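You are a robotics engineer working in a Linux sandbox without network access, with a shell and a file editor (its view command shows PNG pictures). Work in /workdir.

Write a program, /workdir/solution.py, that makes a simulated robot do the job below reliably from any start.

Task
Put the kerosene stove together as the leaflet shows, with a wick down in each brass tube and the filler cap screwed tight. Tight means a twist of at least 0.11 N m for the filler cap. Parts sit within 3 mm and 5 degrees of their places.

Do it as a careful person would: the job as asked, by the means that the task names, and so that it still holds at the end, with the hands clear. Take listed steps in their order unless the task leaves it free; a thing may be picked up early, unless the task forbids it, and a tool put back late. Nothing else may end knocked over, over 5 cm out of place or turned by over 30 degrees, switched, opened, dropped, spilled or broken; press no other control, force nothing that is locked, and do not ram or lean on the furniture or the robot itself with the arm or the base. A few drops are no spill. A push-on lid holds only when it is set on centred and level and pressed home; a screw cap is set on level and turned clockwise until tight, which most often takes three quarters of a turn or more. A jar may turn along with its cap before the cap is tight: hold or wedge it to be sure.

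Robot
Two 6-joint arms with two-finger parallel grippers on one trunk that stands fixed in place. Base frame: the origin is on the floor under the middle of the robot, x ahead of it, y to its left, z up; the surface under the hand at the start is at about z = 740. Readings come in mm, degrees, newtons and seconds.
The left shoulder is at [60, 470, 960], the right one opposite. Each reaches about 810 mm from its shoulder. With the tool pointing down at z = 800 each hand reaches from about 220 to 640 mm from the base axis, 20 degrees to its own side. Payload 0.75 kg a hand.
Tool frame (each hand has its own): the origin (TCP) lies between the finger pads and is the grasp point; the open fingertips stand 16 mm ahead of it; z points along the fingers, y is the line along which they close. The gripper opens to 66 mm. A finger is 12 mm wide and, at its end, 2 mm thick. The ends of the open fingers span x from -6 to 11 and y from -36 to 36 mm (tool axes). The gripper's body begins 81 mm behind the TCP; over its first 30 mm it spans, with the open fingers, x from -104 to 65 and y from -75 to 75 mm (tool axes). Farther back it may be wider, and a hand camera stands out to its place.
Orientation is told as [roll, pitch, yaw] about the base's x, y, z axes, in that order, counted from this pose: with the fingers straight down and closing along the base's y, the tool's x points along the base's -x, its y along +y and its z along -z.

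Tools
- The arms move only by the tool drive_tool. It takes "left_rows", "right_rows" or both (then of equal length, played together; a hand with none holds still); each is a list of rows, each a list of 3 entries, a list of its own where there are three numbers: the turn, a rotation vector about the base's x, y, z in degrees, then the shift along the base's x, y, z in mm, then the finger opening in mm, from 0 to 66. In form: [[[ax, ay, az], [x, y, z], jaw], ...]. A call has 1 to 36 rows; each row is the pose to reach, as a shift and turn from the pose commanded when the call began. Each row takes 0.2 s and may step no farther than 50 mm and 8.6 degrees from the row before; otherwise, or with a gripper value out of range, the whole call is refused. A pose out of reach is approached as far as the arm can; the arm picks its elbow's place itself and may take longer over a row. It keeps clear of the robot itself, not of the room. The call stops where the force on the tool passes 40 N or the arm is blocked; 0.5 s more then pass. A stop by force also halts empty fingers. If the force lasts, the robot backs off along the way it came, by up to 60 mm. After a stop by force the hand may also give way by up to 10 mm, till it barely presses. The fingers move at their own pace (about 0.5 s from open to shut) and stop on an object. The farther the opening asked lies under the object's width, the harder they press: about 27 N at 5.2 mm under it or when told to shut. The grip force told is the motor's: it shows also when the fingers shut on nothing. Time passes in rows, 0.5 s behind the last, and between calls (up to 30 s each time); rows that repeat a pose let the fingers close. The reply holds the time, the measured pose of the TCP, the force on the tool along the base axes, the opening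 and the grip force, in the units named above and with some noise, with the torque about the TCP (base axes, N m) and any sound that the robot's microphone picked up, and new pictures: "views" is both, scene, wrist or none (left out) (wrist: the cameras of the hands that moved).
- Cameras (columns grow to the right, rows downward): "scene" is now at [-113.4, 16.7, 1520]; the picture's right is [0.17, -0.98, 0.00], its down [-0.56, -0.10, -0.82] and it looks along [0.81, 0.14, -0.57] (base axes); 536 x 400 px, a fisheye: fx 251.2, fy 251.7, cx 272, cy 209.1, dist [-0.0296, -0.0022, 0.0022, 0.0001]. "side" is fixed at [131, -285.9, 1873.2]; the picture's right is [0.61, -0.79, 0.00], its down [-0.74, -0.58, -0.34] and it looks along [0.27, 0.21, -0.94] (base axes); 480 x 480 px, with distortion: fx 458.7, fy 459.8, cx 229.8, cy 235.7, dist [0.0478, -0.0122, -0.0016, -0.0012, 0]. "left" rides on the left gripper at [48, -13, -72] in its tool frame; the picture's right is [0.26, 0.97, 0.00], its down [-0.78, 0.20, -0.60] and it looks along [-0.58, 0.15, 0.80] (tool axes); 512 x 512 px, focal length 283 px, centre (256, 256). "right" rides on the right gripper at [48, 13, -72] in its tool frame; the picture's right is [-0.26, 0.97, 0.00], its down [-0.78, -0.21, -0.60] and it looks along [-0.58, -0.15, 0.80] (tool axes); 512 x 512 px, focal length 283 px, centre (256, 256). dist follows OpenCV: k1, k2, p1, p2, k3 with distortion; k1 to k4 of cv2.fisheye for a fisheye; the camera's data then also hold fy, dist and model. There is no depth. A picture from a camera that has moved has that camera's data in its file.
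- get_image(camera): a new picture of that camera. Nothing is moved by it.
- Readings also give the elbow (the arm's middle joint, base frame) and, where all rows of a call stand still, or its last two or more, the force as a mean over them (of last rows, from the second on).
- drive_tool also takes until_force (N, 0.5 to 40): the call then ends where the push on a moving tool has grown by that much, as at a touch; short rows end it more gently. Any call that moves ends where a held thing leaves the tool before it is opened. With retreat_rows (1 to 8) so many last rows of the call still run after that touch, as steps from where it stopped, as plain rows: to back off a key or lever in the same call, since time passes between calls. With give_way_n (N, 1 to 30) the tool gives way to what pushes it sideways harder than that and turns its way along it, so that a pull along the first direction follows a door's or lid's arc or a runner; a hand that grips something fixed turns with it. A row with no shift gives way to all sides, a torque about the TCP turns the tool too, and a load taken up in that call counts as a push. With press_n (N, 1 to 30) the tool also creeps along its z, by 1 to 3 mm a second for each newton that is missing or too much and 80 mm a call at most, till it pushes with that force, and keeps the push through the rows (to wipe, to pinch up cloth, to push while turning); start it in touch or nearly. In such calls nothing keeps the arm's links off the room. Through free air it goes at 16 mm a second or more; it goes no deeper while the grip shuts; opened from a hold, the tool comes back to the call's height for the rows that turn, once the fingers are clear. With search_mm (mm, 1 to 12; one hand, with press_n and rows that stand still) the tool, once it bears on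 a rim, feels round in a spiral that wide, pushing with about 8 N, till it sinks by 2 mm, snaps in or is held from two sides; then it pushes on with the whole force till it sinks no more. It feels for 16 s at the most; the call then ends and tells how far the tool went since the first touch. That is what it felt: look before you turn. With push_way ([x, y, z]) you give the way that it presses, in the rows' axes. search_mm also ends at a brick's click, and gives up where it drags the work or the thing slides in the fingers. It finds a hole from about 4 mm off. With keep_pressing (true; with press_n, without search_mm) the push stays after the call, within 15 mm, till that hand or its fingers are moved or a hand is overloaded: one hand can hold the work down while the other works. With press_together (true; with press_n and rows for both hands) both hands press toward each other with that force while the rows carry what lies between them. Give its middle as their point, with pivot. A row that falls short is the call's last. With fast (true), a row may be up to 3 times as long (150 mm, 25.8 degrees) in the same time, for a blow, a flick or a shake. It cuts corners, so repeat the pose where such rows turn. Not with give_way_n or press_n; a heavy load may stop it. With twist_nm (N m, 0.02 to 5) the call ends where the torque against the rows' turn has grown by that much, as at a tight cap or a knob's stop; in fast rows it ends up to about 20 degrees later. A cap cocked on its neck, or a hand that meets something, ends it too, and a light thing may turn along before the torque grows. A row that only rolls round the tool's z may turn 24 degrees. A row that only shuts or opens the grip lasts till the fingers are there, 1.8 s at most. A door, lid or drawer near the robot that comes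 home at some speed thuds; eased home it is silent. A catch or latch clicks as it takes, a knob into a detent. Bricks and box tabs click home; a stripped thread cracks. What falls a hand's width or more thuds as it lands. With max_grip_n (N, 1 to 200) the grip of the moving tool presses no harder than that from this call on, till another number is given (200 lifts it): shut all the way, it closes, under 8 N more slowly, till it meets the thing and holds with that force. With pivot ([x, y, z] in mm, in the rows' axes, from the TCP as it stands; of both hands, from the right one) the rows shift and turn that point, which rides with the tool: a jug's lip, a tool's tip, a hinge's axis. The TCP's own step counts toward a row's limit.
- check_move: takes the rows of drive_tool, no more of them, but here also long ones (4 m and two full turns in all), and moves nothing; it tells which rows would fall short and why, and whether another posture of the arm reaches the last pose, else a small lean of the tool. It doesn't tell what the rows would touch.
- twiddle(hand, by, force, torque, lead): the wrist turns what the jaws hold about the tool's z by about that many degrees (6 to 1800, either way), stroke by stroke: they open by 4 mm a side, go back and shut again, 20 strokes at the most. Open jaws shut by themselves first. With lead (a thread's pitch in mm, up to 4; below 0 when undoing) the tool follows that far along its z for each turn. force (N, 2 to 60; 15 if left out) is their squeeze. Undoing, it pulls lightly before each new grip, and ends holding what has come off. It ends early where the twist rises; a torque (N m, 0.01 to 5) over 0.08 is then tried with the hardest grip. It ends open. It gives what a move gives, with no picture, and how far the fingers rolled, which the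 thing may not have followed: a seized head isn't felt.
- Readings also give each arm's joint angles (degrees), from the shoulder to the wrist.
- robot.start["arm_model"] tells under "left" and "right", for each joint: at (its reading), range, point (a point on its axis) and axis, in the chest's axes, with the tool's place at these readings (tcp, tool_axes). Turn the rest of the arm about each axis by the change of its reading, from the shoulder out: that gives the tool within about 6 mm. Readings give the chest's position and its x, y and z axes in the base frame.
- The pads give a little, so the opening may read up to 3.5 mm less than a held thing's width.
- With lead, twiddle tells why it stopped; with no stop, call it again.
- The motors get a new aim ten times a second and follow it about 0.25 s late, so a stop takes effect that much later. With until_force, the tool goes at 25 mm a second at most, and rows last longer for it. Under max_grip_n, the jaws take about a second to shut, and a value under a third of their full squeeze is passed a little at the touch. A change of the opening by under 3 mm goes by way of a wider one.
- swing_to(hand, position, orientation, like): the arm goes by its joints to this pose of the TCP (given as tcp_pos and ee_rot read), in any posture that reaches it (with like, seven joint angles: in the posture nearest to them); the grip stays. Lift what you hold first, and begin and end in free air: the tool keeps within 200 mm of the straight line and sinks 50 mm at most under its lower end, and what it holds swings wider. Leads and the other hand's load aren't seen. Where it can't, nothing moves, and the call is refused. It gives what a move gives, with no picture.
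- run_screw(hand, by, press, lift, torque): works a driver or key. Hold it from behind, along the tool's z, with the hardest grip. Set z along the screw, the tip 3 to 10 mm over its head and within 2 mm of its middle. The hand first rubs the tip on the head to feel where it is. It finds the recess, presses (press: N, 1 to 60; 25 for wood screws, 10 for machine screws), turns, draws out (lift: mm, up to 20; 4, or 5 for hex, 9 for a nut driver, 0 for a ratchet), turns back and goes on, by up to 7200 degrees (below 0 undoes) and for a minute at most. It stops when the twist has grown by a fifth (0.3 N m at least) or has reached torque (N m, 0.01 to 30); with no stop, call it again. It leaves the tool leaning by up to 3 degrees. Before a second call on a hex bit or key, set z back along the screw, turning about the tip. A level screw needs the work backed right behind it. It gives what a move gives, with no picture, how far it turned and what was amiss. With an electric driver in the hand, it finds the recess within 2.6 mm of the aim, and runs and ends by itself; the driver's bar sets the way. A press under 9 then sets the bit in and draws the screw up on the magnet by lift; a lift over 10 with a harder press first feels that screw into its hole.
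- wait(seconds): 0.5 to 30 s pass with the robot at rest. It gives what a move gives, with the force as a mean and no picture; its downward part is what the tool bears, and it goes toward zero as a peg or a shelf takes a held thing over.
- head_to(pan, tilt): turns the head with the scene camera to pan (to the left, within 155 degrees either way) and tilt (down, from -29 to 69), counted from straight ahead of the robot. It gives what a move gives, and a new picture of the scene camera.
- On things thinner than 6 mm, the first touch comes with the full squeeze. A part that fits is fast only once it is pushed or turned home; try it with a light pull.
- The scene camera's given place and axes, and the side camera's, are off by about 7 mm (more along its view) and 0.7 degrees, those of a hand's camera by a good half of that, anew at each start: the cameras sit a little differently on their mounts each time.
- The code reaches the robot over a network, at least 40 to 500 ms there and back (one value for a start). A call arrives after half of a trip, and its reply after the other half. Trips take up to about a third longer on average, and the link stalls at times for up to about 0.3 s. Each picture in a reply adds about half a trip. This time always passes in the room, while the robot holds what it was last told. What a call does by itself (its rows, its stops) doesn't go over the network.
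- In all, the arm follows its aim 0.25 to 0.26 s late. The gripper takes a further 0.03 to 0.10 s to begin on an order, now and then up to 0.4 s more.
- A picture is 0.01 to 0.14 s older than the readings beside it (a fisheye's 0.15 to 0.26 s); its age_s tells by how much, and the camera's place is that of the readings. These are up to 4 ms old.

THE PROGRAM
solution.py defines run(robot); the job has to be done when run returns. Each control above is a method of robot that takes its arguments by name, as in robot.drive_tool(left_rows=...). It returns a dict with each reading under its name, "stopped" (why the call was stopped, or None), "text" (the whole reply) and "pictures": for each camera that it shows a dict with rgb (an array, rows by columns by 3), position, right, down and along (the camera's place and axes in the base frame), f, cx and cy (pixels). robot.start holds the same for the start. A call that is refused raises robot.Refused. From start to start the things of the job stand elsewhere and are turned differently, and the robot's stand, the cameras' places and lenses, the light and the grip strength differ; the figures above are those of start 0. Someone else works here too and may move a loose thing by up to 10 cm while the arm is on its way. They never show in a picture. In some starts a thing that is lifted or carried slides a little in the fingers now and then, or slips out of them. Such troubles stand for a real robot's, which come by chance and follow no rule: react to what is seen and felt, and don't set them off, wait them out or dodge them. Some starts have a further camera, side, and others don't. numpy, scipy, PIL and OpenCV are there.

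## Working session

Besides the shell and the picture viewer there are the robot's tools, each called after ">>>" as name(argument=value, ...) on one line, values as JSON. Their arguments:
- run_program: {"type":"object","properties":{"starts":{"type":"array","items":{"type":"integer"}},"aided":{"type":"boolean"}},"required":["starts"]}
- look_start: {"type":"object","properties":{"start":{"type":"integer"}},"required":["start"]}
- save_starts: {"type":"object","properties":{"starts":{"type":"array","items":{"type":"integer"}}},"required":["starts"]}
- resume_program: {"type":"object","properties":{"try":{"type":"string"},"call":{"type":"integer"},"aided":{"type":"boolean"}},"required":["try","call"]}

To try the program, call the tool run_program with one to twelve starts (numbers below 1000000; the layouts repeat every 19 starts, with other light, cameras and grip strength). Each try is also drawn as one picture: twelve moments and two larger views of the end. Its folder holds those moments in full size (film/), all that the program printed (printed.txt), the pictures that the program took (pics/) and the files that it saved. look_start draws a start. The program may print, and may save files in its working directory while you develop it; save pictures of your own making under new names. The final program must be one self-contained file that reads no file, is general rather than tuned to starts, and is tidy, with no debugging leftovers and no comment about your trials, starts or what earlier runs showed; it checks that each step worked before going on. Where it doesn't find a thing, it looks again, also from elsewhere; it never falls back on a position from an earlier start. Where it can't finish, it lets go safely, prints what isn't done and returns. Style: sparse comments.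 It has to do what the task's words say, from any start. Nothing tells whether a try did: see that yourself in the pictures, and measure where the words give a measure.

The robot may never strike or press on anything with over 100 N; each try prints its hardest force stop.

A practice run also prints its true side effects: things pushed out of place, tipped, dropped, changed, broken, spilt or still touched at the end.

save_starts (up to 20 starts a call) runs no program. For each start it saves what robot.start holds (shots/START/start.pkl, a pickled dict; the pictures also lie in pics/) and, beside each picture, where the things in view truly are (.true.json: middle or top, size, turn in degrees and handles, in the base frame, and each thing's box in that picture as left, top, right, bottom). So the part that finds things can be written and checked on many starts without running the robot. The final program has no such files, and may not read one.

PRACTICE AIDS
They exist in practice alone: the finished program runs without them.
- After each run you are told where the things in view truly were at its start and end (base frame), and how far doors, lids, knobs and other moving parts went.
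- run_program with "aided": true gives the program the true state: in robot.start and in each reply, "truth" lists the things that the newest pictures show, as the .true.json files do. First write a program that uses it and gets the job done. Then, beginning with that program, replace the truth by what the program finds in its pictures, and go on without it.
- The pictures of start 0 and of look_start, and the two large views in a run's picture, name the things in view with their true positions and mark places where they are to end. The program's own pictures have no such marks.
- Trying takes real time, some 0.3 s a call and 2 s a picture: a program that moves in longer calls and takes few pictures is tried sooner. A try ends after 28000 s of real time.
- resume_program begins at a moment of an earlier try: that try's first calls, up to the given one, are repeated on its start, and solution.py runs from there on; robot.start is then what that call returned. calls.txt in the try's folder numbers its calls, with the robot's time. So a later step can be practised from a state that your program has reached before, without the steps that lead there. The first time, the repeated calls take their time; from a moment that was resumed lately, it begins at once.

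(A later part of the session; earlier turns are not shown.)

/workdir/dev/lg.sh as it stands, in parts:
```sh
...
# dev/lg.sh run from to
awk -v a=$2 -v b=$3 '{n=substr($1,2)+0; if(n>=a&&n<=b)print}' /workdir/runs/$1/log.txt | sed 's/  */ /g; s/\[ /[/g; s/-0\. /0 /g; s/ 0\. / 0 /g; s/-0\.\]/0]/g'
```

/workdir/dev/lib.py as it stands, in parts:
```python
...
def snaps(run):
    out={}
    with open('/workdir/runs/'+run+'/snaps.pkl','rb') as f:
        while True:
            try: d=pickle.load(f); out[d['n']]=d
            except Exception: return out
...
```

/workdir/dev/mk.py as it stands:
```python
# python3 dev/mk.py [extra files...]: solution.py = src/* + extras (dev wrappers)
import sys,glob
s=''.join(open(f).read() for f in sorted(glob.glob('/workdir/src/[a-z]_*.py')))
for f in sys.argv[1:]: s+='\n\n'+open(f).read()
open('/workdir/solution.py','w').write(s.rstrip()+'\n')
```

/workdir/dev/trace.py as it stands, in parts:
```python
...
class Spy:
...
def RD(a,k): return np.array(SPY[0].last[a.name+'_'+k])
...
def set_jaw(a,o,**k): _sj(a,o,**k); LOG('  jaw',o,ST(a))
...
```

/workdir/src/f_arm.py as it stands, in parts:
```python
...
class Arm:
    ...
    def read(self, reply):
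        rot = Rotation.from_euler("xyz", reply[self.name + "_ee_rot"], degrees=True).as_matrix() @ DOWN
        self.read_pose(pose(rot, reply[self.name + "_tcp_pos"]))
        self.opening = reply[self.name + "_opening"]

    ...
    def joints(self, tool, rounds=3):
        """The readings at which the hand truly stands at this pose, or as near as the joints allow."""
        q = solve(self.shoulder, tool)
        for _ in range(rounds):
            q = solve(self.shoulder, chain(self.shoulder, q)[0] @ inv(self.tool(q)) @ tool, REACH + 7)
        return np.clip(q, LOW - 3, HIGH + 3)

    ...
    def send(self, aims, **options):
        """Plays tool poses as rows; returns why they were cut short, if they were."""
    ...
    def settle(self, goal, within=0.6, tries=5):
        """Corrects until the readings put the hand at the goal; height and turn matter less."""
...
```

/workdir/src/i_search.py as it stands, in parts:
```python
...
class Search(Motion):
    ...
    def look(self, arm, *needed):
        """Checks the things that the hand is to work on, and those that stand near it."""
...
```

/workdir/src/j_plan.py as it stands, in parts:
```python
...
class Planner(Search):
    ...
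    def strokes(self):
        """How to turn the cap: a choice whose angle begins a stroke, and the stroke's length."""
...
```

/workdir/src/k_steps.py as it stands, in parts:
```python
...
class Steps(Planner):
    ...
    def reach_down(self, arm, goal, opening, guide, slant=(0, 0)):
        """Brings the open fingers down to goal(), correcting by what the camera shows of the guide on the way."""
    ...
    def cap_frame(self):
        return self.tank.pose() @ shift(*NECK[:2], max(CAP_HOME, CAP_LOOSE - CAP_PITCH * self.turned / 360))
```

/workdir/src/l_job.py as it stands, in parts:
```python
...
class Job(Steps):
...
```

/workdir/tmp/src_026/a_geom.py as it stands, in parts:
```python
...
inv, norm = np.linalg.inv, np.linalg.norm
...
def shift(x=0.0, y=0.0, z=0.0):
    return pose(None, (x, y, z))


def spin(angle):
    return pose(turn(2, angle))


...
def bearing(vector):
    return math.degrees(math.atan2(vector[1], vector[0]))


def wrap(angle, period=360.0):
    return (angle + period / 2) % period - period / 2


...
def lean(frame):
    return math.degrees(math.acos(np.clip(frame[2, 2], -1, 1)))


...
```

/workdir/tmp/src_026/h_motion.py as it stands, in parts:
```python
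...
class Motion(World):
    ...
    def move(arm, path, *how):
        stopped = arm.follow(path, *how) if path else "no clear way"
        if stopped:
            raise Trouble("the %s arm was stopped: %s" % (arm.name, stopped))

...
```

>>> run_program(starts=[112,113,114,115,116,117,118,121,124,127,130,149])

```text
start 112: the program ran to its end; ended at 1685 s after 688 calls; force stops 0; side effects: none; picture: runs/027_start112/film.png
truly, at the start (base frame, mm): stove tank middle [497.0, -62.0, 841.0], turned 91.0 degrees; stove wick middle [317.0, 201.0, 774.0], turned -101.0 degrees; stove wick middle [311.0, 165.0, 774.0], turned -101.0 degrees; stove wick middle [304.0, 130.0, 774.0], turned -101.0 degrees; stove wick middle [357.0, 193.0, 774.0], turned -101.0 degrees; stove wick middle [350.0, 158.0, 774.0], turned -101.0 degrees; stove wick middle [343.0, 122.0, 774.0], turned -101.0 degrees; narrow pierced sleeve middle [303.0, -228.0, 776.0], turned 120.0 degrees; wide pierced sleeve middle [545.0, 384.0, 778.0], turned -84.0 degrees; heat shield middle [529.0, 165.0, 786.0], turned 112.0 degrees; pan support middle [479.0, -331.0, 751.0], turned -65.0 degrees; filler cap middle [298.0, -41.0, 748.0], turned -85.0 degrees; wick block middle [330.0, 162.0, 753.0], turned -101.0 degrees; leaflet middle [737.0, -30.0, 873.0], turned -90.0 degrees; tube cap middle [344.0, 536.0, 755.0], turned -90.0 degrees
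truly, at the end (base frame, mm): stove tank middle [416.0, -115.0, 841.0], turned 47.0 degrees; stove wick middle [406.0, -83.0, 840.0], turned 164.0 degrees; stove wick middle [383.0, -106.0, 840.0], turned -143.0 degrees; stove wick middle [449.0, -123.0, 840.0], turned -135.0 degrees; stove wick middle [440.0, -90.0, 840.0], turned -96.0 degrees; stove wick middle [392.0, -139.0, 840.0], turned -151.0 degrees; stove wick middle [425.0, -147.0, 840.0], turned -163.0 degrees; narrow pierced sleeve middle [416.0, -115.0, 868.0], turned 118.0 degrees; wide pierced sleeve middle [415.0, -114.0, 870.0], turned -156.0 degrees; heat shield middle [416.0, -115.0, 878.0], turned 101.0 degrees; pan support middle [427.0, -112.0, 941.0], turned -73.0 degrees; filler cap middle [483.0, -178.0, 807.0], turned -137.0 degrees; steaming tube middle [455.0, 610.0, 802.0], turned -90.0 degrees; tube cap middle [344.0, 536.0, 755.0], turned -90.0 degrees; tube cap middle [332.0, 628.0, 755.0], turned -90.0 degrees; steaming tube middle [560.0, 580.0, 802.0], turned -90.0 degrees
Trouble: the pan support does not go down into its place
The stove is put together.

start 113: the program ran to its end; ended at 1511 s after 589 calls; force stops 0; side effects: none; picture: runs/027_start113/film.png
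truly, at the start (base frame, mm): stove tank middle [576.0, -24.0, 841.0], turned -89.0 degrees; stove wick middle [487.0, 232.0, 774.0], turned -94.0 degrees; stove wick middle [484.0, 197.0, 774.0], turned -94.0 degrees; stove wick middle [482.0, 161.0, 774.0], turned -94.0 degrees; stove wick middle [527.0, 230.0, 774.0], turned -94.0 degrees; stove wick middle [524.0, 194.0, 774.0], turned -94.0 degrees; stove wick middle [522.0, 158.0, 774.0], turned -94.0 degrees; narrow pierced sleeve middle [407.0, 57.0, 776.0], turned 119.0 degrees; wide pierced sleeve middle [547.0, 348.0, 778.0], turned 40.0 degrees; heat shield middle [634.0, 175.0, 786.0], turned -90.0 degrees; pan support middle [534.0, -330.0, 751.0], turned -84.0 degrees; filler cap middle [422.0, -128.0, 748.0], turned 94.0 degrees; wick block middle [504.0, 195.0, 753.0], turned -94.0 degrees; tube cap middle [444.0, 536.0, 755.0], turned -90.0 degrees
truly, at the end (base frame, mm): stove tank middle [486.0, -22.0, 841.0], turned -123.0 degrees; stove wick middle [467.0, -50.0, 840.0], turned -131.0 degrees; stove wick middle [501.0, -53.0, 840.0], turned -153.0 degrees; stove wick middle [470.0, 8.0, 840.0], turned -143.0 degrees; stove wick middle [452.0, -21.0, 840.0], turned -161.0 degrees; stove wick middle [520.0, -25.0, 840.0], turned -163.0 degrees; stove wick middle [504.0, 6.0, 840.0], turned -53.0 degrees; narrow pierced sleeve middle [486.0, -22.0, 868.0], turned 81.0 degrees; wide pierced sleeve middle [485.0, -23.0, 870.0], turned -55.0 degrees; heat shield middle [485.0, -22.0, 878.0], turned -140.0 degrees; pan support middle [496.0, -30.0, 941.0], turned -123.0 degrees; filler cap middle [409.0, 28.0, 807.0], turned 11.0 degrees; tube cap middle [444.0, 536.0, 755.0], turned -90.0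 degrees; tube cap middle [432.0, 628.0, 755.0], turned -90.0 degrees; steaming tube middle [555.0, 610.0, 802.0], turned -90.0 degrees; tube cap middle [420.0, 720.0, 755.0], turned -90.0 degrees
Trouble: the narrow sleeve is not where it was
The stove is put together.

start 114: the program ran to its end; ended at 1737 s after 621 calls; force stops 0; side effects: none; picture: runs/027_start114/film.png
truly, at the start (base frame, mm): stove tank middle [490.0, -138.0, 841.0], turned -84.0 degrees; stove wick middle [290.0, 169.0, 774.0], turned -100.0 degrees; stove wick middle [283.0, 134.0, 774.0], turned -100.0 degrees; stove wick middle [277.0, 99.0, 774.0], turned -100.0 degrees; stove wick middle [329.0, 162.0, 774.0], turned -100.0 degrees; stove wick middle [322.0, 127.0, 774.0], turned -100.0 degrees; stove wick middle [316.0, 91.0, 774.0], turned -100.0 degrees; narrow pierced sleeve middle [306.0, -282.0, 776.0], turned 105.0 degrees; wide pierced sleeve middle [571.0, 276.0, 778.0], turned 58.0 degrees; heat shield middle [520.0, 105.0, 786.0], turned -96.0 degrees; pan support middle [483.0, -401.0, 751.0], turned 66.0 degrees; filler cap middle [338.0, 27.0, 748.0], turned 170.0 degrees; wick block middle [303.0, 130.0, 753.0], turned -100.0 degrees; tube cap middle [344.0, 436.0, 755.0], turned -90.0 degrees; leaflet middle [739.0, -130.0, 873.0], turned -90.0 degrees; steaming tube middle [455.0, 510.0, 802.0], turned -90.0 degrees
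truly, at the end (base frame, mm): stove tank middle [490.0, -141.0, 841.0], turned -83.0 degrees; stove wick middle [464.0, -161.0, 840.0], turned -166.0 degrees; stove wick middle [522.0, -153.0, 840.0], turned -135.0 degrees; stove wick middle [495.0, -174.0, 840.0], turned -135.0 degrees; stove wick middle [485.0, -107.0, 840.0], turned -124.0 degrees; stove wick middle [518.0, -120.0, 840.0], turned -135.0 degrees; stove wick middle [458.0, -127.0, 840.0], turned -132.0 degrees; narrow pierced sleeve middle [489.0, -140.0, 868.0], turned 102.0 degrees; wide pierced sleeve middle [490.0, -141.0, 870.0], turned 17.0 degrees; heat shield middle [489.0, -141.0, 878.0], turned -68.0 degrees; pan support middle [482.0, -131.0, 941.0], turned 37.0 degrees; filler cap middle [399.0, -152.0, 807.0], turned 118.0 degrees; steaming tube middle [455.0, 510.0, 802.0], turned -90.0 degrees; tube cap middle [332.0, 528.0, 755.0], turned -90.0 degrees; tube cap middle [344.0, 436.0, 755.0], turned -90.0 degrees; tube cap middle [320.0, 620.0, 755.0], turned -90.0 degrees
The stove is put together.

start 115: the program ran to its end; ended at 1608 s after 669 calls; force stops 0; side effects: none; picture: runs/027_start115/film.png
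truly, at the start (base frame, mm): stove tank middle [487.0, -101.0, 841.0], turned -180.0 degrees; stove wick middle [339.0, 184.0, 774.0], turned -106.0 degrees; stove wick middle [329.0, 149.0, 774.0], turned -106.0 degrees; stove wick middle [319.0, 114.0, 774.0], turned -106.0 degrees; stove wick middle [377.0, 173.0, 774.0], turned -106.0 degrees; stove wick middle [368.0, 138.0, 774.0], turned -106.0 degrees; stove wick middle [358.0, 103.0, 774.0], turned -106.0 degrees; narrow pierced sleeve middle [311.0, -153.0, 776.0], turned -46.0 degrees; wide pierced sleeve middle [521.0, 338.0, 778.0], turned 85.0 degrees; heat shield middle [510.0, 125.0, 786.0], turned 96.0 degrees; pan support middle [487.0, -346.0, 751.0], turned 89.0 degrees; filler cap middle [342.0, 40.0, 748.0], turned 180.0 degrees; wick block middle [348.0, 144.0, 753.0], turned -106.0 degrees; leaflet middle [719.0, -78.0, 873.0], turned -90.0 degrees
truly, at the end (base frame, mm): stove tank middle [486.0, -100.0, 841.0], turned -180.0 degrees; stove wick middle [469.0, -71.0, 840.0], turned -180.0 degrees; stove wick middle [504.0, -129.0, 840.0], turned -145.0 degrees; stove wick middle [470.0, -129.0, 840.0], turned -127.0 degrees; stove wick middle [503.0, -70.0, 840.0], turned -81.0 degrees; stove wick middle [521.0, -99.0, 840.0], turned -108.0 degrees; stove wick middle [453.0, -100.0, 840.0], turned -127.0 degrees; narrow pierced sleeve middle [486.0, -100.0, 868.0], turned -55.0 degrees; wide pierced sleeve middle [486.0, -100.0, 870.0], turned 28.0 degrees; heat shield middle [486.0, -100.0, 878.0], turned 81.0 degrees; pan support middle [476.0, -94.0, 941.0], turned 60.0 degrees; filler cap middle [486.0, -8.0, 807.0], turned 61.0 degrees; steaming tube middle [455.0, 610.0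, 802.0], turned -90.0 degrees; tube cap middle [344.0, 536.0, 755.0], turned -90.0 degrees; tube cap middle [332.0, 628.0, 755.0], turned -90.0 degrees; steaming tube middle [560.0, 580.0, 802.0], turned -90.0 degrees
Trouble: the heat shield has slipped
The stove is put together.

start 116: the program ran to its end; ended at 1220 s after 500 calls; force stops 0; side effects: none; picture: runs/027_start116/film.png
truly, at the start (base frame, mm): stove tank middle [498.0, -13.0, 841.0], turned 176.0 degrees; stove wick middle [325.0, 280.0, 774.0], turned -116.0 degrees; stove wick middle [309.0, 248.0, 774.0], turned -116.0 degrees; stove wick middle [294.0, 215.0, 774.0], turned -116.0 degrees; stove wick middle [361.0, 262.0, 774.0], turned -116.0 degrees; stove wick middle [345.0, 230.0, 774.0], turned -116.0 degrees; stove wick middle [330.0, 198.0, 774.0], turned -116.0 degrees; narrow pierced sleeve middle [286.0, 95.0, 776.0], turned -83.0 degrees; wide pierced sleeve middle [378.0, 500.0, 778.0], turned -42.0 degrees; heat shield middle [500.0, 252.0, 786.0], turned 64.0 degrees; pan support middle [446.0, -248.0, 751.0], turned 85.0 degrees; filler cap middle [302.0, 366.0, 748.0], turned 76.0 degrees; wick block middle [327.0, 239.0, 753.0], turned -116.0 degrees; tube cap middle [344.0, 636.0, 755.0], turned -90.0 degrees; leaflet middle [739.0, 70.0, 873.0], turned -90.0 degrees; steaming tube middle [560.0, 680.0, 802.0], turned -90.0 degrees
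truly, at the end (base frame, mm): stove tank middle [495.0, -8.0, 841.0], turned 177.0 degrees; stove wick middle [479.0, 22.0, 840.0], turned -126.0 degrees; stove wick middle [528.0, -9.0, 840.0], turned -92.0 degrees; stove wick middle [514.0, 20.0, 840.0], turned 178.0 degrees; stove wick middle [511.0, -39.0, 840.0], turned -71.0 degrees; stove wick middle [476.0, -36.0, 840.0], turned -73.0 degrees; stove wick middle [461.0, -6.0, 840.0], turned -150.0 degrees; narrow pierced sleeve middle [495.0, -9.0, 868.0], turned -77.0 degrees; wide pierced sleeve middle [494.0, -8.0, 870.0], turned -133.0 degrees; heat shield middle [494.0, -9.0, 878.0], turned -13.0 degrees; pan support middle [493.0, -22.0, 941.0], turned 177.0 degrees; filler cap middle [499.0, 84.0, 807.0], turned 93.0 degrees; tube cap middle [344.0, 636.0, 755.0], turned -90.0 degrees; steaming tube middle [455.0, 710.0, 802.0], turned -90.0 degrees; tube cap middle [332.0, 728.0, 755.0], turned -90.0 degrees; steaming tube middle [560.0, 680.0, 802.0], turned -90.0 degrees
The stove is put together.

start 117: the program ran to its end; ended at 1541 s after 633 calls; force stops 0; side effects: none; picture: runs/027_start117/film.png
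truly, at the start (base frame, mm): stove tank middle [545.0, -99.0, 841.0], turned -86.0 degrees; stove wick middle [352.0, 142.0, 774.0], turned -108.0 degrees; stove wick middle [340.0, 108.0, 774.0], turned -108.0 degrees; stove wick middle [329.0, 74.0, 774.0], turned -108.0 degrees; stove wick middle [389.0, 130.0, 774.0], turned -108.0 degrees; stove wick middle [378.0, 96.0, 774.0], turned -108.0 degrees; stove wick middle [367.0, 62.0, 774.0], turned -108.0 degrees; narrow pierced sleeve middle [362.0, -192.0, 776.0], turned 170.0 degrees; wide pierced sleeve middle [463.0, 316.0, 778.0], turned -102.0 degrees; heat shield middle [583.0, 144.0, 786.0], turned -8.0 degrees; pan support middle [523.0, -413.0, 751.0], turned 35.0 degrees; filler cap middle [368.0, 235.0, 748.0], turned 52.0 degrees; wick block middle [359.0, 102.0, 753.0], turned -108.0 degrees
truly, at the end (base frame, mm): stove tank middle [543.0, -100.0, 841.0], turned -86.0 degrees; stove wick middle [541.0, -65.0, 840.0], turned -139.0 degrees; stove wick middle [512.0, -84.0, 840.0], turned -126.0 degrees; stove wick middle [515.0, -118.0, 840.0], turned -108.0 degrees; stove wick middle [571.0, -80.0, 840.0], turned -145.0 degrees; stove wick middle [573.0, -115.0, 840.0], turned -137.0 degrees; stove wick middle [545.0, -133.0, 840.0], turned -138.0 degrees; narrow pierced sleeve middle [542.0, -99.0, 868.0], turned 127.0 degrees; wide pierced sleeve middle [541.0, -100.0, 870.0], turned 94.0 degrees; heat shield middle [543.0, -100.0, 878.0], turned -68.0 degrees; pan support middle [535.0, -89.0, 941.0], turned 34.0 degrees; filler cap middle [451.0, -105.0, 807.0], turned -43.0 degrees; tube cap middle [394.0, 486.0, 755.0], turned -90.0 degrees; tube cap middle [382.0, 578.0, 755.0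], turned -90.0 degrees; steaming tube middle [505.0, 560.0, 802.0], turned -90.0 degrees; tube cap middle [370.0, 670.0, 755.0], turned -90.0 degrees
The stove is put together.

start 118: the program ran to its end; ended at 1411 s after 629 calls; force stops 0; side effects: none; picture: runs/027_start118/film.png
truly, at the start (base frame, mm): stove tank middle [524.0, -48.0, 841.0], turned 165.0 degrees; stove wick middle [352.0, 218.0, 774.0], turned -95.0 degrees; stove wick middle [349.0, 182.0, 774.0], turned -95.0 degrees; stove wick middle [346.0, 146.0, 774.0], turned -95.0 degrees; stove wick middle [392.0, 215.0, 774.0], turned -95.0 degrees; stove wick middle [389.0, 179.0, 774.0], turned -95.0 degrees; stove wick middle [386.0, 143.0, 774.0], turned -95.0 degrees; narrow pierced sleeve middle [361.0, -284.0, 776.0], turned -171.0 degrees; wide pierced sleeve middle [555.0, 428.0, 778.0], turned -7.0 degrees; heat shield middle [543.0, 221.0, 786.0], turned 123.0 degrees; pan support middle [533.0, -336.0, 751.0], turned 158.0 degrees; filler cap middle [323.0, -157.0, 748.0], turned 21.0 degrees; wick block middle [369.0, 180.0, 753.0], turned -95.0 degrees
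truly, at the end (base frame, mm): stove tank middle [467.0, 12.0, 841.0], turned 170.0 degrees; stove wick middle [479.0, -20.0, 840.0], turned -49.0 degrees; stove wick middle [434.0, 17.0, 840.0], turned -112.0 degrees; stove wick middle [446.0, -14.0, 840.0], turned -74.0 degrees; stove wick middle [456.0, 44.0, 840.0], turned -71.0 degrees; stove wick middle [489.0, 38.0, 840.0], turned -59.0 degrees; stove wick middle [500.0, 6.0, 840.0], turned -64.0 degrees; narrow pierced sleeve middle [466.0, 12.0, 868.0], turned 168.0 degrees; wide pierced sleeve middle [466.0, 12.0, 870.0], turned -90.0 degrees; heat shield middle [467.0, 13.0, 878.0], turned 133.0 degrees; pan support middle [464.0, -1.0, 941.0], turned 170.0 degrees; filler cap middle [483.0, 103.0, 807.0], turned 138.0 degrees; tube cap middle [394.0, 536.0, 755.0], turned -90.0 degrees; steaming tube middle [505.0, 610.0, 802.0], turned -90.0 degrees; tube cap middle [382.0, 628.0, 755.0], turned -90.0 degrees; tube cap middle [370.0, 720.0, 755.0], turned -90.0 degrees
Trouble: the filler cap is not where it was
The stove is put together.

start 121: the program ran to its end; ended at 1380 s after 551 calls; force stops 0; side effects: none; picture: runs/027_start121/film.png
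truly, at the start (base frame, mm): stove tank middle [542.0, -93.0, 841.0], turned -84.0 degrees; stove wick middle [451.0, 235.0, 774.0], turned -117.0 degrees; stove wick middle [435.0, 203.0, 774.0], turned -117.0 degrees; stove wick middle [418.0, 171.0, 774.0], turned -117.0 degrees; stove wick middle [487.0, 217.0, 774.0], turned -117.0 degrees; stove wick middle [470.0, 185.0, 774.0], turned -117.0 degrees; stove wick middle [454.0, 153.0, 774.0], turned -117.0 degrees; narrow pierced sleeve middle [355.0, 40.0, 776.0], turned -27.0 degrees; wide pierced sleeve middle [635.0, 262.0, 778.0], turned 12.0 degrees; heat shield middle [610.0, 125.0, 786.0], turned -90.0 degrees; pan support middle [540.0, -354.0, 751.0], turned 18.0 degrees; filler cap middle [368.0, -210.0, 748.0], turned 116.0 degrees; wick block middle [452.0, 194.0, 753.0], turned -117.0 degrees
truly, at the end (base frame, mm): stove tank middle [495.0, -21.0, 841.0], turned -85.0 degrees; stove wick middle [464.0, -6.0, 840.0], turned -125.0 degrees; stove wick middle [498.0, -55.0, 840.0], turned -45.0 degrees; stove wick middle [526.0, -36.0, 840.0], turned -145.0 degrees; stove wick middle [522.0, -1.0, 840.0], turned -148.0 degrees; stove wick middle [467.0, -40.0, 840.0], turned -124.0 degrees; stove wick middle [491.0, 13.0, 840.0], turned -95.0 degrees; narrow pierced sleeve middle [494.0, -21.0, 868.0], turned -23.0 degrees; wide pierced sleeve middle [494.0, -21.0, 870.0], turned -16.0 degrees; heat shield middle [494.0, -21.0, 878.0], turned -127.0 degrees; pan support middle [489.0, -33.0, 941.0], turned 155.0 degrees; filler cap middle [403.0, -28.0, 807.0], turned 81.0 degrees; tube cap middle [382.0, 578.0, 755.0], turned -90.0 degrees; steaming tube middle [505.0, 560.0, 802.0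], turned -90.0 degrees; tube cap middle [394.0, 486.0, 755.0], turned -90.0 degrees; tube cap middle [370.0, 670.0, 755.0], turned -90.0 degrees
The stove is put together.

start 124: the program ran to its end; ended at 1542 s after 605 calls; force stops 0; side effects: none; picture: runs/027_start124/film.png
truly, at the start (base frame, mm): stove tank middle [525.0, -80.0, 841.0], turned -90.0 degrees; stove wick middle [349.0, 178.0, 774.0], turned -89.0 degrees; stove wick middle [349.0, 142.0, 774.0], turned -89.0 degrees; stove wick middle [350.0, 106.0, 774.0], turned -89.0 degrees; stove wick middle [389.0, 178.0, 774.0], turned -89.0 degrees; stove wick middle [389.0, 142.0, 774.0], turned -89.0 degrees; stove wick middle [390.0, 106.0, 774.0], turned -89.0 degrees; narrow pierced sleeve middle [323.0, -315.0, 776.0], turned 147.0 degrees; wide pierced sleeve middle [404.0, 299.0, 778.0], turned 52.0 degrees; heat shield middle [610.0, 125.0, 786.0], turned -90.0 degrees; pan support middle [488.0, -349.0, 751.0], turned -172.0 degrees; filler cap middle [463.0, 105.0, 748.0], turned 120.0 degrees; wick block middle [369.0, 142.0, 753.0], turned -89.0 degrees; tube cap middle [394.0, 486.0, 755.0], turned -90.0 degrees; steaming tube middle [505.0, 560.0, 802.0], turned -90.0 degrees
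truly, at the end (base frame, mm): stove tank middle [518.0, -84.0, 841.0], turned -88.0 degrees; stove wick middle [517.0, -50.0, 840.0], turned -80.0 degrees; stove wick middle [519.0, -118.0, 840.0], turned -170.0 degrees; stove wick middle [549.0, -100.0, 840.0], turned -110.0 degrees; stove wick middle [488.0, -68.0, 840.0], turned 3.0 degrees; stove wick middle [490.0, -102.0, 840.0], turned -147.0 degrees; stove wick middle [546.0, -66.0, 840.0], turned -130.0 degrees; narrow pierced sleeve middle [518.0, -84.0, 868.0], turned -160.0 degrees; wide pierced sleeve middle [518.0, -84.0, 870.0], turned 6.0 degrees; heat shield middle [517.0, -83.0, 878.0], turned -116.0 degrees; pan support middle [530.0, -84.0, 941.0], turned -88.0 degrees; filler cap middle [426.0, -87.0, 807.0], turned -176.0 degrees; steaming tube middle [505.0, 560.0, 802.0], turned -90.0 degrees; tube cap middle [394.0, 486.0, 755.0], turned -90.0 degrees; tube cap middle [382.0, 578.0, 755.0], turned -90.0 degrees; tube cap middle [370.0, 670.0, 755.0], turned -90.0 degrees
The stove is put together.

start 127: the program ran to its end; ended at 1595 s after 609 calls; force stops 0; side effects: none; picture: runs/027_start127/film.png
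truly, at the start (base frame, mm): stove tank middle [567.0, -18.0, 841.0], turned -93.0 degrees; stove wick middle [460.0, 269.0, 774.0], turned -127.0 degrees; stove wick middle [439.0, 240.0, 774.0], turned -127.0 degrees; stove wick middle [417.0, 211.0, 774.0], turned -127.0 degrees; stove wick middle [492.0, 245.0, 774.0], turned -127.0 degrees; stove wick middle [471.0, 216.0, 774.0], turned -127.0 degrees; stove wick middle [449.0, 187.0, 774.0], turned -127.0 degrees; narrow pierced sleeve middle [370.0, -254.0, 776.0], turned 67.0 degrees; wide pierced sleeve middle [469.0, 380.0, 778.0], turned -127.0 degrees; heat shield middle [619.0, 201.0, 786.0], turned 61.0 degrees; pan support middle [610.0, -278.0, 751.0], turned 10.0 degrees; filler cap middle [369.0, -19.0, 748.0], turned -100.0 degrees; wick block middle [455.0, 228.0, 753.0], turned -127.0 degrees; tube cap middle [444.0, 536.0, 755.0], turned -90.0 degrees; steaming tube middle [555.0, 610.0, 802.0], turned -90.0 degrees; steaming tube middle [660.0, 580.0, 802.0], turned -90.0 degrees
truly, at the end (base frame, mm): stove tank middle [445.0, -24.0, 841.0], turned -119.0 degrees; stove wick middle [462.0, -53.0, 840.0], turned -106.0 degrees; stove wick middle [428.0, 5.0, 840.0], turned -170.0 degrees; stove wick middle [429.0, -54.0, 840.0], turned 157.0 degrees; stove wick middle [462.0, 5.0, 840.0], turned -79.0 degrees; stove wick middle [479.0, -24.0, 840.0], turned 179.0 degrees; stove wick middle [411.0, -25.0, 840.0], turned 180.0 degrees; narrow pierced sleeve middle [445.0, -24.0, 868.0], turned 49.0 degrees; wide pierced sleeve middle [445.0, -24.0, 870.0], turned 162.0 degrees; heat shield middle [445.0, -23.0, 878.0], turned 64.0 degrees; pan support middle [444.0, -12.0, 941.0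], turned 1.0 degrees; filler cap middle [364.0, 20.0, 807.0], turned -167.0 degrees; tube cap middle [444.0, 536.0, 755.0], turned -90.0 degrees; tube cap middle [432.0, 628.0, 755.0], turned -90.0 degrees; steaming tube middle [555.0, 610.0, 802.0], turned -90.0 degrees; tube cap middle [420.0, 720.0, 755.0], turned -90.0 degrees
The stove is put together.

start 130: the program ran to its end; ended at 1717 s after 753 calls; force stops 0; side effects: none; picture: runs/027_start130/film.png
truly, at the start (base frame, mm): stove tank middle [478.0, -130.0, 841.0], turned 89.0 degrees; stove wick middle [282.0, 109.0, 774.0], turned -91.0 degrees; stove wick middle [281.0, 73.0, 774.0], turned -91.0 degrees; stove wick middle [281.0, 37.0, 774.0], turned -91.0 degrees; stove wick middle [322.0, 108.0, 774.0], turned -91.0 degrees; stove wick middle [321.0, 72.0, 774.0], turned -91.0 degrees; stove wick middle [321.0, 36.0, 774.0], turned -91.0 degrees; narrow pierced sleeve middle [310.0, -130.0, 776.0], turned -107.0 degrees; wide pierced sleeve middle [448.0, 253.0, 778.0], turned -72.0 degrees; heat shield middle [658.0, 183.0, 786.0], turned -90.0 degrees; pan support middle [479.0, -390.0, 751.0], turned -135.0 degrees; filler cap middle [451.0, 33.0, 748.0], turned -158.0 degrees; wick block middle [301.0, 73.0, 753.0], turned -91.0 degrees; tube cap middle [344.0, 436.0, 755.0], turned -90.0 degrees; steaming tube middle [455.0, 510.0, 802.0], turned -90.0 degrees; steaming tube middle [560.0, 480.0, 802.0], turned -90.0 degrees
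truly, at the end (base frame, mm): stove tank middle [454.0, -143.0, 841.0], turned 75.0 degrees; stove wick middle [445.0, -176.0, 840.0], turned -128.0 degrees; stove wick middle [487.0, -134.0, 840.0], turned -130.0 degrees; stove wick middle [430.0, -119.0, 840.0], turned -115.0 degrees; stove wick middle [462.0, -111.0, 840.0], turned -124.0 degrees; stove wick middle [420.0, -151.0, 840.0], turned -82.0 degrees; stove wick middle [477.0, -168.0, 840.0], turned -103.0 degrees; narrow pierced sleeve middle [454.0, -143.0, 868.0], turned 129.0 degrees; wide pierced sleeve middle [453.0, -144.0, 870.0], turned -171.0 degrees; heat shield middle [453.0, -143.0, 878.0], turned -172.0 degrees; pan support middle [456.0, -156.0, 941.0], turned -165.0 degrees; filler cap middle [542.0, -168.0, 807.0], turned 113.0 degrees; steaming tube middle [455.0, 510.0, 802.0], turned -90.0 degrees; tube cap middle [332.0, 528.0, 755.0], turned -90.0 degrees; tube cap middle [344.0, 436.0, 755.0], turned -90.0 degrees; tube cap middle [320.0, 620.0, 755.0], turned -90.0 degrees
The stove is put together.

start 149: the program ran to its end; ended at 1772 s after 736 calls; force stops 0; side effects: none; picture: runs/027_start149/film.png
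truly, at the start (base frame, mm): stove tank middle [478.0, -130.0, 841.0], turned 89.0 degrees; stove wick middle [282.0, 109.0, 774.0], turned -91.0 degrees; stove wick middle [281.0, 73.0, 774.0], turned -91.0 degrees; stove wick middle [281.0, 37.0, 774.0], turned -91.0 degrees; stove wick middle [322.0, 108.0, 774.0], turned -91.0 degrees; stove wick middle [321.0, 72.0, 774.0], turned -91.0 degrees; stove wick middle [321.0, 36.0, 774.0], turned -91.0 degrees; narrow pierced sleeve middle [310.0, -130.0, 776.0], turned -107.0 degrees; wide pierced sleeve middle [448.0, 253.0, 778.0], turned -72.0 degrees; heat shield middle [658.0, 183.0, 786.0], turned -90.0 degrees; pan support middle [479.0, -390.0, 751.0], turned -135.0 degrees; filler cap middle [451.0, 33.0, 748.0], turned -158.0 degrees; wick block middle [301.0, 73.0, 753.0], turned -91.0 degrees; tube cap middle [344.0, 436.0, 755.0], turned -90.0 degrees; steaming tube middle [455.0, 510.0, 802.0], turned -90.0 degrees
truly, at the end (base frame, mm): stove tank middle [452.0, -159.0, 841.0], turned 77.0 degrees; stove wick middle [419.0, -169.0, 840.0], turned -123.0 degrees; stove wick middle [460.0, -125.0, 840.0], turned -124.0 degrees; stove wick middle [427.0, -135.0, 840.0], turned -126.0 degrees; stove wick middle [445.0, -192.0, 840.0], turned -125.0 degrees; stove wick middle [477.0, -183.0, 840.0], turned -123.0 degrees; stove wick middle [485.0, -149.0, 840.0], turned -130.0 degrees; narrow pierced sleeve middle [452.0, -159.0, 868.0], turned 151.0 degrees; wide pierced sleeve middle [451.0, -159.0, 870.0], turned 164.0 degrees; heat shield middle [452.0, -158.0, 878.0], turned -158.0 degrees; pan support middle [455.0, -171.0, 941.0], turned -163.0 degrees; filler cap middle [542.0, -180.0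, 807.0], turned -70.0 degrees; steaming tube middle [455.0, 510.0, 802.0], turned -90.0 degrees; tube cap middle [332.0, 528.0, 755.0], turned -90.0 degrees; tube cap middle [344.0, 436.0, 755.0], turned -90.0 degrees; tube cap middle [320.0, 620.0, 755.0], turned -90.0 degrees
The stove is put together.
```

```bash
cd /workdir; cp -r src tmp/src_027; for s in 116 130 113; do echo == $s; awk '/SCREW/{p=1} p{print} /= check_seat/{if(p)exit}' runs/027_start$s/log.txt | sed 's/  */ /g' | grep -v "see " | tail -14 | cut -c1-190; done; grep -h END runs/027*/log.txt; grep -n "twist" runs/027_start116/calls.txt | tail -4 | cut -c1-300
```

```text
== 116
[151] jaw 40 op 40.5 grip 0 F[-5. 2.5 0.9] T[-4. 1. -2.]
[154] jaw 0 op 28.1 grip 22 F[ 4.3 -2.9 -0.3] T[ 1. -1. -8.]
[156] jaw 40 op 40.4 grip 0 F[-1.2 1.7 -0.1] T[2. 5. 4.]
[158] jaw 0 op 28.6 grip 22 F[ 5.6 -4.1 0.3] T[ 6. -4. -3.]
[159] stopped: stopped in row 12 (left hand): the torque grew by the amount asked; the commanded pose is now the measured one
[160] jaw 40 op 40.8 grip 0 F[ 0.1 0.2 -0.8] T[ 1. 7. -8.]
[165] jaw 0 op 29.0 grip 22 F[ 0.1 -0.7 0.9] T[11. -5. -9.]
[166] stopped: stopped in row 9 (left hand): the torque grew by the amount asked; the commanded pose is now the measured one
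[167] jaw 40 op 40.5 grip 0 F[ 2.4 -1.5 0.2] T[ 0. 8. -4.]
[172] jaw 0 op 29.1 grip 22 F[ 1.3 -1.5 0. ] T[-3. -5. 7.]
[173] stopped: stopped in row 9 (left hand): the torque grew by the amount asked; the commanded pose is now the measured one
[174] jaw 40 op 39.4 grip 0 F[ 1.1 -1. -0.5] T[ 3. -4. -2.]
[175] jaw 40 op 39.4 grip 0 F[ 0.6 -0.4 0.1] T[ 0. -5. -1.]
[177] = check_seat 
== 130
[310] jaw 40 op 39.9 grip 0 F[1. 1.2 1.5] T[-3. 5. 0.]
[313] jaw 0 op 28.2 grip 21 F[-5.6 -3.4 -0.4] T[ -5. -10. 1.]
[315] jaw 40 op 40.2 grip 0 F[ 4.3 2.5 -0.3] T[-5. 2. 0.]
[319] jaw 0 op 29.1 grip 21 F[ 0.8 1.2 -0.3] T[ -2. 6. -10.]
[320] stopped: stopped in row 5 (right hand): the torque grew by the amount asked; the commanded pose is now the measured one
[321] jaw 40 op 40.5 grip 0 F[ 3.4 1.3 -1.3] T[-2. 7. 0.]
[325] jaw 0 op 29.2 grip 21 F[0.7 0.4 1.8] T[-5. 7. 6.]
[326] stopped: stopped in row 7 (right hand): the torque grew by the amount asked; the commanded pose is now the measured one
[327] jaw 40 op 40.0 grip 0 F[0.3 0.1 0.5] T[-2. 2. -1.]
[332] jaw 0 op 28.4 grip 21 F[4. 2.2 0.1] T[ 8. -8. -4.]
[333] stopped: stopped in row 2 (right hand): the torque grew by the amount asked; the commanded pose is now the measured one
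[334] jaw 40 op 39.6 grip 0 F[3.4 2.7 0.2] T[-5. -2. -2.]
[335] jaw 40 op 39.6 grip 0 F[2.8 2.3 0.2] T[-4. 5. -7.]
[337] = check_seat 
== 113
[171] jaw 40 op 40.2 grip 0 F[-1.4 -1.2 -0.1] T[-8. -7. 3.]
[175] jaw 0 op 28.4 grip 24 F[-0.9 -1. 0. ] T[ -7. -23. 1.]
[177] jaw 40 op 40.5 grip 0 F[-4.5 -5.4 -0.6] T[ 4. -6. 5.]
[180] jaw 0 op 28.4 grip 24 F[ 1.2 2. -0.3] T[-16. -17. -13.]
[181] stopped: stopped in row 4 (right hand): the torque grew by the amount asked; the commanded pose is now the measured one
[182] jaw 40 op 40.4 grip 0 F[ 0.1 -1. 0.1] T[ 0. 1. -1.]
[186] jaw 0 op 28.8 grip 24 F[ 3.9 3.5 -0.2] T[16. -1. 5.]
[187] stopped: stopped in row 6 (right hand): the torque grew by the amount asked; the commanded pose is now the measured one
[188] jaw 40 op 40.5 grip 0 F[-0.2 0.7 -0.2] T[ 4. -2. 5.]
[192] jaw 0 op 29.1 grip 24 F[1.8 2.6 0.1] T[ 4. -6. 0.]
[193] stopped: stopped in row 6 (right hand): the torque grew by the amount asked; the commanded pose is now the measured one
[194] jaw 40 op 40.4 grip 0 F[ 0.9 1.4 -0.1] T[-2. 3. -7.]
[195] jaw 40 op 40.4 grip 0 F[ 0.3 0.8 -0.5] T[ 4. 7. -4.]
[197] = check_seat 
[688] END cpu 250 turned 1115 1684.6
[589] END cpu 200 turned 1110 1511.4
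[621] END cpu 226 turned 1112 1737.0
[669] END cpu 262 turned 1084 1608.3
[500] END cpu 177 turned 1103 1219.5
[633] END cpu 228 turned 1080 1541.2
[629] END cpu 194 turned 1210 1411.4
[551] END cpu 199 turned 1081 1380.0
[605] END cpu 217 turned 1106 1541.8
[609] END cpu 196 turned 1095 1595.2
[753] END cpu 245 turned 1126 1717.4
[736] END cpu 262 turned 1113 1772.1
```

View /workdir/runs/027_start112/film.png

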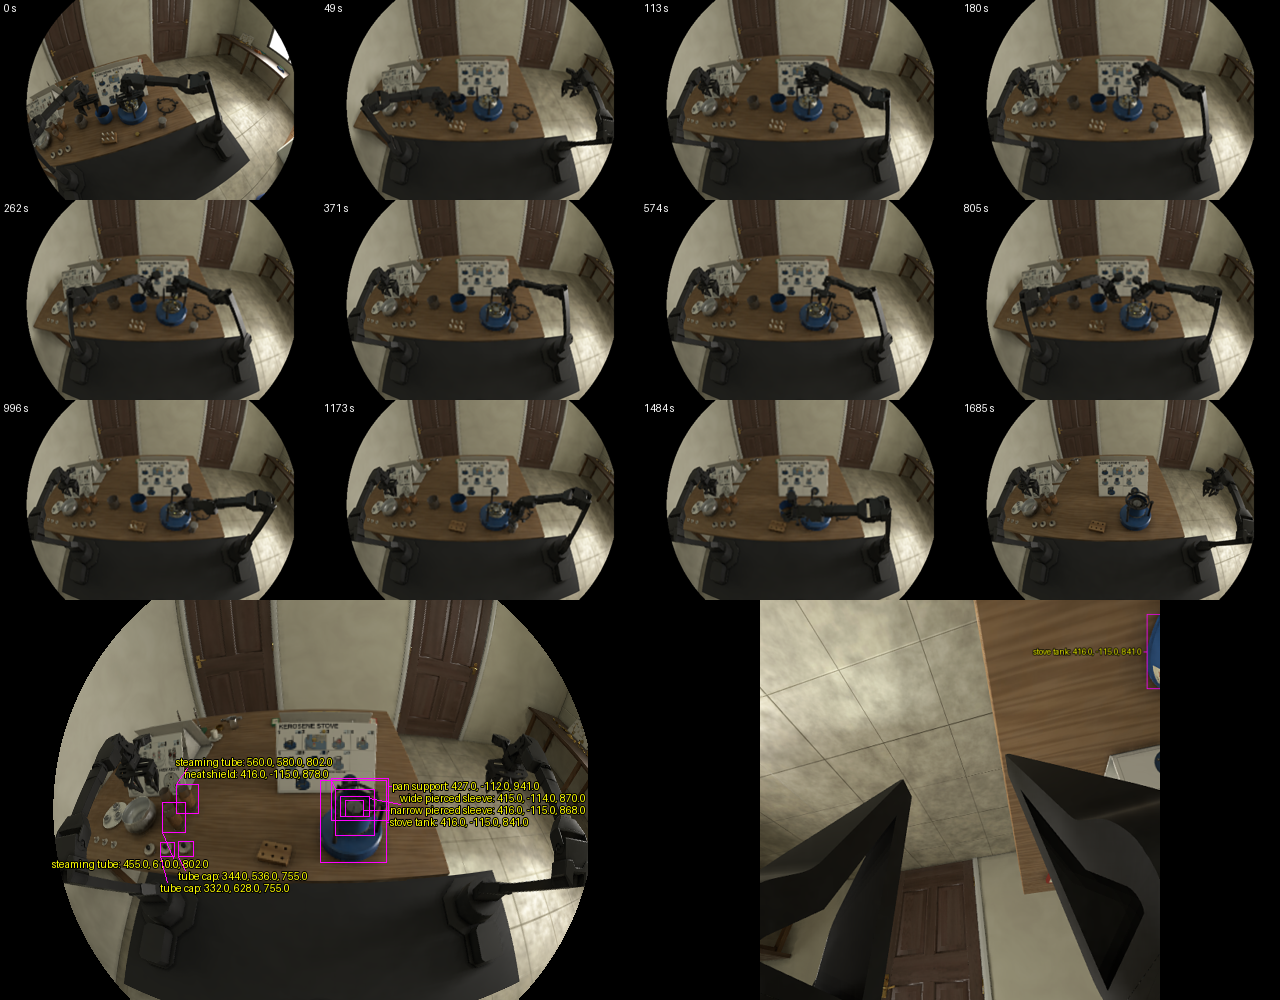

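```bash
cd /workdir && ls dev; for f in runs/02[67]*/log.txt; do awk '/SCREW/{p=1} p&&/stopped:/{match($0,/row [0-9]+/); printf "%s ", substr($0,RSTART+4,RLENGTH-4)} /= check_seat/{if(p){print ""; exit}}' $f; done | tr '\n' '|'; echo; cat dev/res*.py 2>/dev/null | head -60; sed -n 170,182p runs/027_start116/calls.txt | cut -c1-200
```

```text
ba0.py
ba1.py
ba2.py
ba3.py
ba4.py
ba5.py
ba6.py
ba7.py
collect.py
drop.py
evg.py
evs.py
explore_base.py
fing.py
fing2.py
fing3.py
fr.py
hough.py
hyst.py
ins.py
kin.py
kin0.py
lay.py
lg.sh
lib.py
mk.py
mont.py
p1.py
p2.py
p3.py
p4.py
p5.py
p6.py
simplan.py
trace.py
util.py
vv.py
5 8 3 |18 10 3 |20 19 16 4 3 |16 4 3 |18 3 2 |4 8 3 |6 3 3 |6 9 2 |12 2 |12 7 3 |12 5 3 |11 3 3 |4 6 6 |16 11 12 |4 3 3 |12 9 9 |18 3 3 |10 6 3 3 |17 3 3 |16 7 7 |11 7 3 |5 7 2 |6 3 3 |
170 478.6 s drive_tool
171 480.2 s drive_tool
172 481.6 s drive_tool
173 484.9 s drive_tool
174 486.3 s drive_tool
175 487.5 s drive_tool
176 489.5 s drive_tool
177 489.6 s get_image
178 502.5 s drive_tool
179 502.6 s get_image
180 506.7 s drive_tool
181 506.8 s get_image
182 508.8 s drive_tool
```

```bash
cd /workdir && head -c 2500 dev/p6.py; ls -t tmp/*.py | head -20; grep -l "bands" dev/*.py tmp/*.py
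```

```text
REC=[]
_send=Arm.send
def send(a,aims,**k):
    r=_send(a,aims,**k)
    if not r: REC.append((a.name,solve(a.shoulder,a.aim),a.q.copy(),a.force,a.torque,a.band.copy()))
    return r
Arm.send=send
class Done(Exception): pass
_lower=Job.lower
def lower(self,arm,target,way,*guides):
    if not guides: return _lower(self,arm,target,way)
    thing=arm.held; out=[]
    def goal(h): return shift(z=h)@target()@inv(thing.local())
    def rel(): return inv(shift(*target()[:3,3]))@thing.pose()
    self.travel(arm,goal(max(way.rise,(OVER_TANK-15-target()[2,3])))); self.look(arm,*guides); self.move(arm,arm.straight(goal(way.rise)),20)
    self.watch(arm,goal(way.fall)); self.gauge(arm,*guides)
    inw=unit((arm.shoulder-target()[:3,3])*(1,1,0)); tan=np.cross((0,0,1),inw)
    S=lambda r,t:shift(*(r*inw+t*tan))
    def st(): p=rel()[:3,3]; return '(%.1f %.1f z%.1f F %.0f %.0f %.0f)'%(p@inw,p@tan,p[2]-way.entry,arm.force@inw,arm.force@tan,arm.force[2])
    offs=[(1,0),(0,0),(-1,0),(2,0),(1,1.5),(1,-1.5),(0,1.5),(0,-1.5),(-2,0),(3,0),(0.5,0),(-0.5,0),(1.5,0),(0,0),(1,0)]
    if thing is self.cap: offs=[(1,0),(0,0),(-1,0),(2,0),(0,1.5),(0,-1.5),(1,0)]
    for r,t in offs:
        self.move(arm,arm.straight(goal(way.entry+8)),10); arm.settle(goal(way.entry+8),1,3); self.gauge(arm,*guides)
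        arm.settle(S(r,t)@goal(way.entry+7),0.5); o=st()
        for h in (way.entry-3,way.fall): self.move(arm,arm.straight(S(r,t)@goal(h)),5,True); o+=st()
        k=0
        for dr,dt in ((1.5,0),(1.5,1.5),(1.5,-1.5),(3,0),(-1.5,0)):
            if rel()[2,3]<max(way.entry-7,2): break
            self.move(arm,arm.straight(S(r+dr,t+dt)@goal(way.fall)),5,True); o+=' W'+st(); k+=1
        self.tank.nudge(0.7); LOG('EXP',thing.name,arm.name,'t%.0f'%(180-lean(arm.tool())),'d%.0f'%norm(arm.tool()[:2,3]-arm.shoulder[:2]),r,t,'k%d'%k,o,'tank',self.tank.place[:2])
    pickle.dump(REC,open('rec.pkl','wb'))
    if thing is not self.cap: raise Done()
    self.gauge(arm,*guides)
Job.lower=lower
Job.tighten=lambda self:self.advance([self.cap])
tmp/e2.py
tmp/e1.py
tmp/reach.py
tmp/recs.py
tmp/t5.py
tmp/t4.py
tmp/t3.py
tmp/t2.py
tmp/t1.py
tmp/ed.py
tmp/n6.py
tmp/n4.py
tmp/n5.py
tmp/n3.py
tmp/n2.py
tmp/n1.py
tmp/g1.py
tmp/t15.py
tmp/t14.py
tmp/t13.py
dev/trace.py
tmp/n2.py
tmp/n3.py
```

```bash
cd /workdir && cat tmp/n2.py | head -40; sed -n 1,12p runs/027_start116/calls.txt
```

```text
exec(open('/workdir/dev/lib.py').read())
run='023_start36'; S=snaps(run)
for n in (345,349,353,361,372,381,389,419,427):
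    n=min(S,key=lambda k:abs(k-n)); W,v=restore(run,S[n]); a=W.arms[0]; band,cov,aim,jaw,sh=S[n]['bands'][0]
    print(n,a.q.round(1),'aim-q',solve(sh,aim)-a.q,'band',band[:6],band[6:])
    if a.held:
        T=a.tool(); q=a.joints(T); print('   roundtrip',to_vector(inv(T)@a.tool(q)), 'clear',clearance(T,hand_balls(a.side,8),W.obstacles()))
print(W.belief.x[a.errors])
1 2.0 s drive_tool
2 4.1 s drive_tool
3 9.5 s drive_tool
4 12.7 s drive_tool
5 14.1 s head_to
6 21.6 s drive_tool
7 21.6 s get_image
8 31.1 s drive_tool
9 36.1 s drive_tool
10 36.2 s get_image
11 42.9 s drive_tool
12 43.0 s get_image
```

```bash
cd /workdir && cat > tmp/mkexp.py <<'E'
exec(open('/workdir/dev/lib.py').read())
import base64,zlib
D={}
for run in sys.argv[1:]:
    L=open(f'/workdir/runs/{run}/log.txt').read().split('\n'); i=next(k for k,l in enumerate(L) if 'SCREW' in l)
    n=int(next(l for l in L[i:] if '= check_seat' in l).split(']')[0][1:]); d=snaps(run)[n]
    clock=float(next(l for l in open(f'/workdir/runs/{run}/calls.txt') if l.split()[0]==str(n-1)).split()[1]); D[clock]=d; print(run,n-1,clock)
open('/workdir/tmp/exp.py','w').write('import base64,zlib\nSNAP=pickle.loads(zlib.decompress(base64.b64decode(%r)))\n'%base64.b64encode(zlib.compress(pickle.dumps(D)))+'''
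def run(robot):
    robot=SPY[0]=Spy(robot); W=JOB[0]=Job(robot); d=SNAP[min(SNAP,key=lambda c:abs(c-robot.start['clock']))]; o=W.arms+W.things
    W.belief.x,W.belief.cov=d['x'].copy(),d['cov'].copy()
    for a,(q,op,h),b in zip(W.arms,d['arms'],d['bands']): a.q,a.opening=q,op; a.band,a.band_cov,a.aim,a.jaw,a.shoulder=b
    for t,(c,off,kn) in zip(W.things,d['things']): t.carrier,t.offset,t.known=None if c is None else o[c],off,kn
    W.bounds,W.edge,W.turned,W.tight=d['bounds']; W.corner=d['corner']
    choice,length=W.strokes(); arm=choice.arm
    def tool(angle): return W.cap_frame()@spin(choice.angle-angle)@choice.grip
    print('tilt',180-lean(choice.grip),length)
    W.reach_down(arm,lambda:tool(length),40,W.tank)
    for rep in range(2):
        arm.set_jaw(0); T0_=arm.tool(); A=arm.aim; c=(arm.aim@inv(arm.tool())@W.cap_frame())[:3,3]; out=[]
        for ang in np.arange(2,min(length,44)+1,2):
            arm.send([shift(*c)@spin(ang)@shift(*-c)@A]*4); F=RD(arm,'force'); M=RD(arm,'torque')+np.cross((arm.tool()[:3,3]-W.cap_frame()[:3,3])/1000,F)
            out.append('%d:%.0f/%.2f'%(ang,wrap(bearing(arm.tool()[:3,1])-bearing(T0_[:3,1])),M[2]))
        print(' '.join(out)); arm.set_jaw(40)
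        W.move(arm,[arm.joints(tool(b)) for b in np.linspace(length-ang,length,5)[1:]],40); W.look(arm,W.tank); arm.settle(tool(length),0.8,2)
''')
E
python3 tmp/mkexp.py 027_start116 027_start113 026_start108 && python3 dev/mk.py dev/trace.py tmp/exp.py; awk '/SCREW/{p=1} p{print} /= check_seat/{if(p)exit}' runs/026_start108/log.txt | grep -c stopped;  awk '/SCREW/{p=1} p{print} /= check_seat/{if(p)exit}' runs/026_start108/log.txt | tail -18 | cut -c1-150
```

```text
027_start116 176 489.5
027_start113 196 559.1
026_start108 221 582.0
2
[192]   jaw 0 op 28.3 grip 33 F[ 2.7  4.4 -0.4] T[-21.   8.  -2.]
[194]   jaw 40 op 40.4 grip 0 F[ 1.2 -0.3  0.6] T[-3.  4.  4.]
[198]   jaw 0 op 28.8 grip 32 F[-1.6 -2.8 -0.6] T[15.  2.  4.]
[200]   jaw 40 op 39.6 grip 0 F[-1.9 -3.4  1. ] T[-1. -4. -3.]
[202]   see tank ok 0.58/1 n177 [ 0.1 -0.1  0.3  0.2 -0.6 -0.7]
[205]   jaw 0 op 28.7 grip 33 F[-2.8 -4.3  3.8] T[-3. 24. -3.]
[206]   stopped: stopped in row 12 (right hand): the torque grew by the amount asked; the commanded pose is now the measured one
[207]   jaw 40 op 40.3 grip 0 F[ 1.3  3.1 -0.9] T[-4. -1. -6.]
[209]   see tank ok 0.56/1 n178 [-0.  -0.1 -0.1 -0.1 -0.4 -0.6]
[212]   jaw 0 op 28.7 grip 33 F[0.7 1.  0.1] T[  9. -11.  13.]
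[214]   jaw 40 op 40.3 grip 0 F[-1.8 -3.7  1. ] T[2. 3. 3.]
[217]   jaw 0 op 28.8 grip 33 F[ 3.2  1.9 -0.2] T[-2.  2. -5.]
[218]   stopped: stopped in row 2 (right hand): the torque grew by the amount asked; the commanded pose is now the measured one
[219]   jaw 40 op 39.7 grip 0 F[ 1.5  2.9 -0.1] T[-6.  3. -4.]
[220]   jaw 40 op 39.7 grip 0 F[2.1 2.2 0.9] T[-1.  5. -7.]
[222]   see tank ok 0.62/3 n194 [ 0.   0.1 -0.3  1.4  1.5 -0.3]
[222]   see filler cap ok 0.75/0 n54 [-0.5  0.4 -0.  -0.5 -0.2  0.3]
[222]   = check_seat 
```

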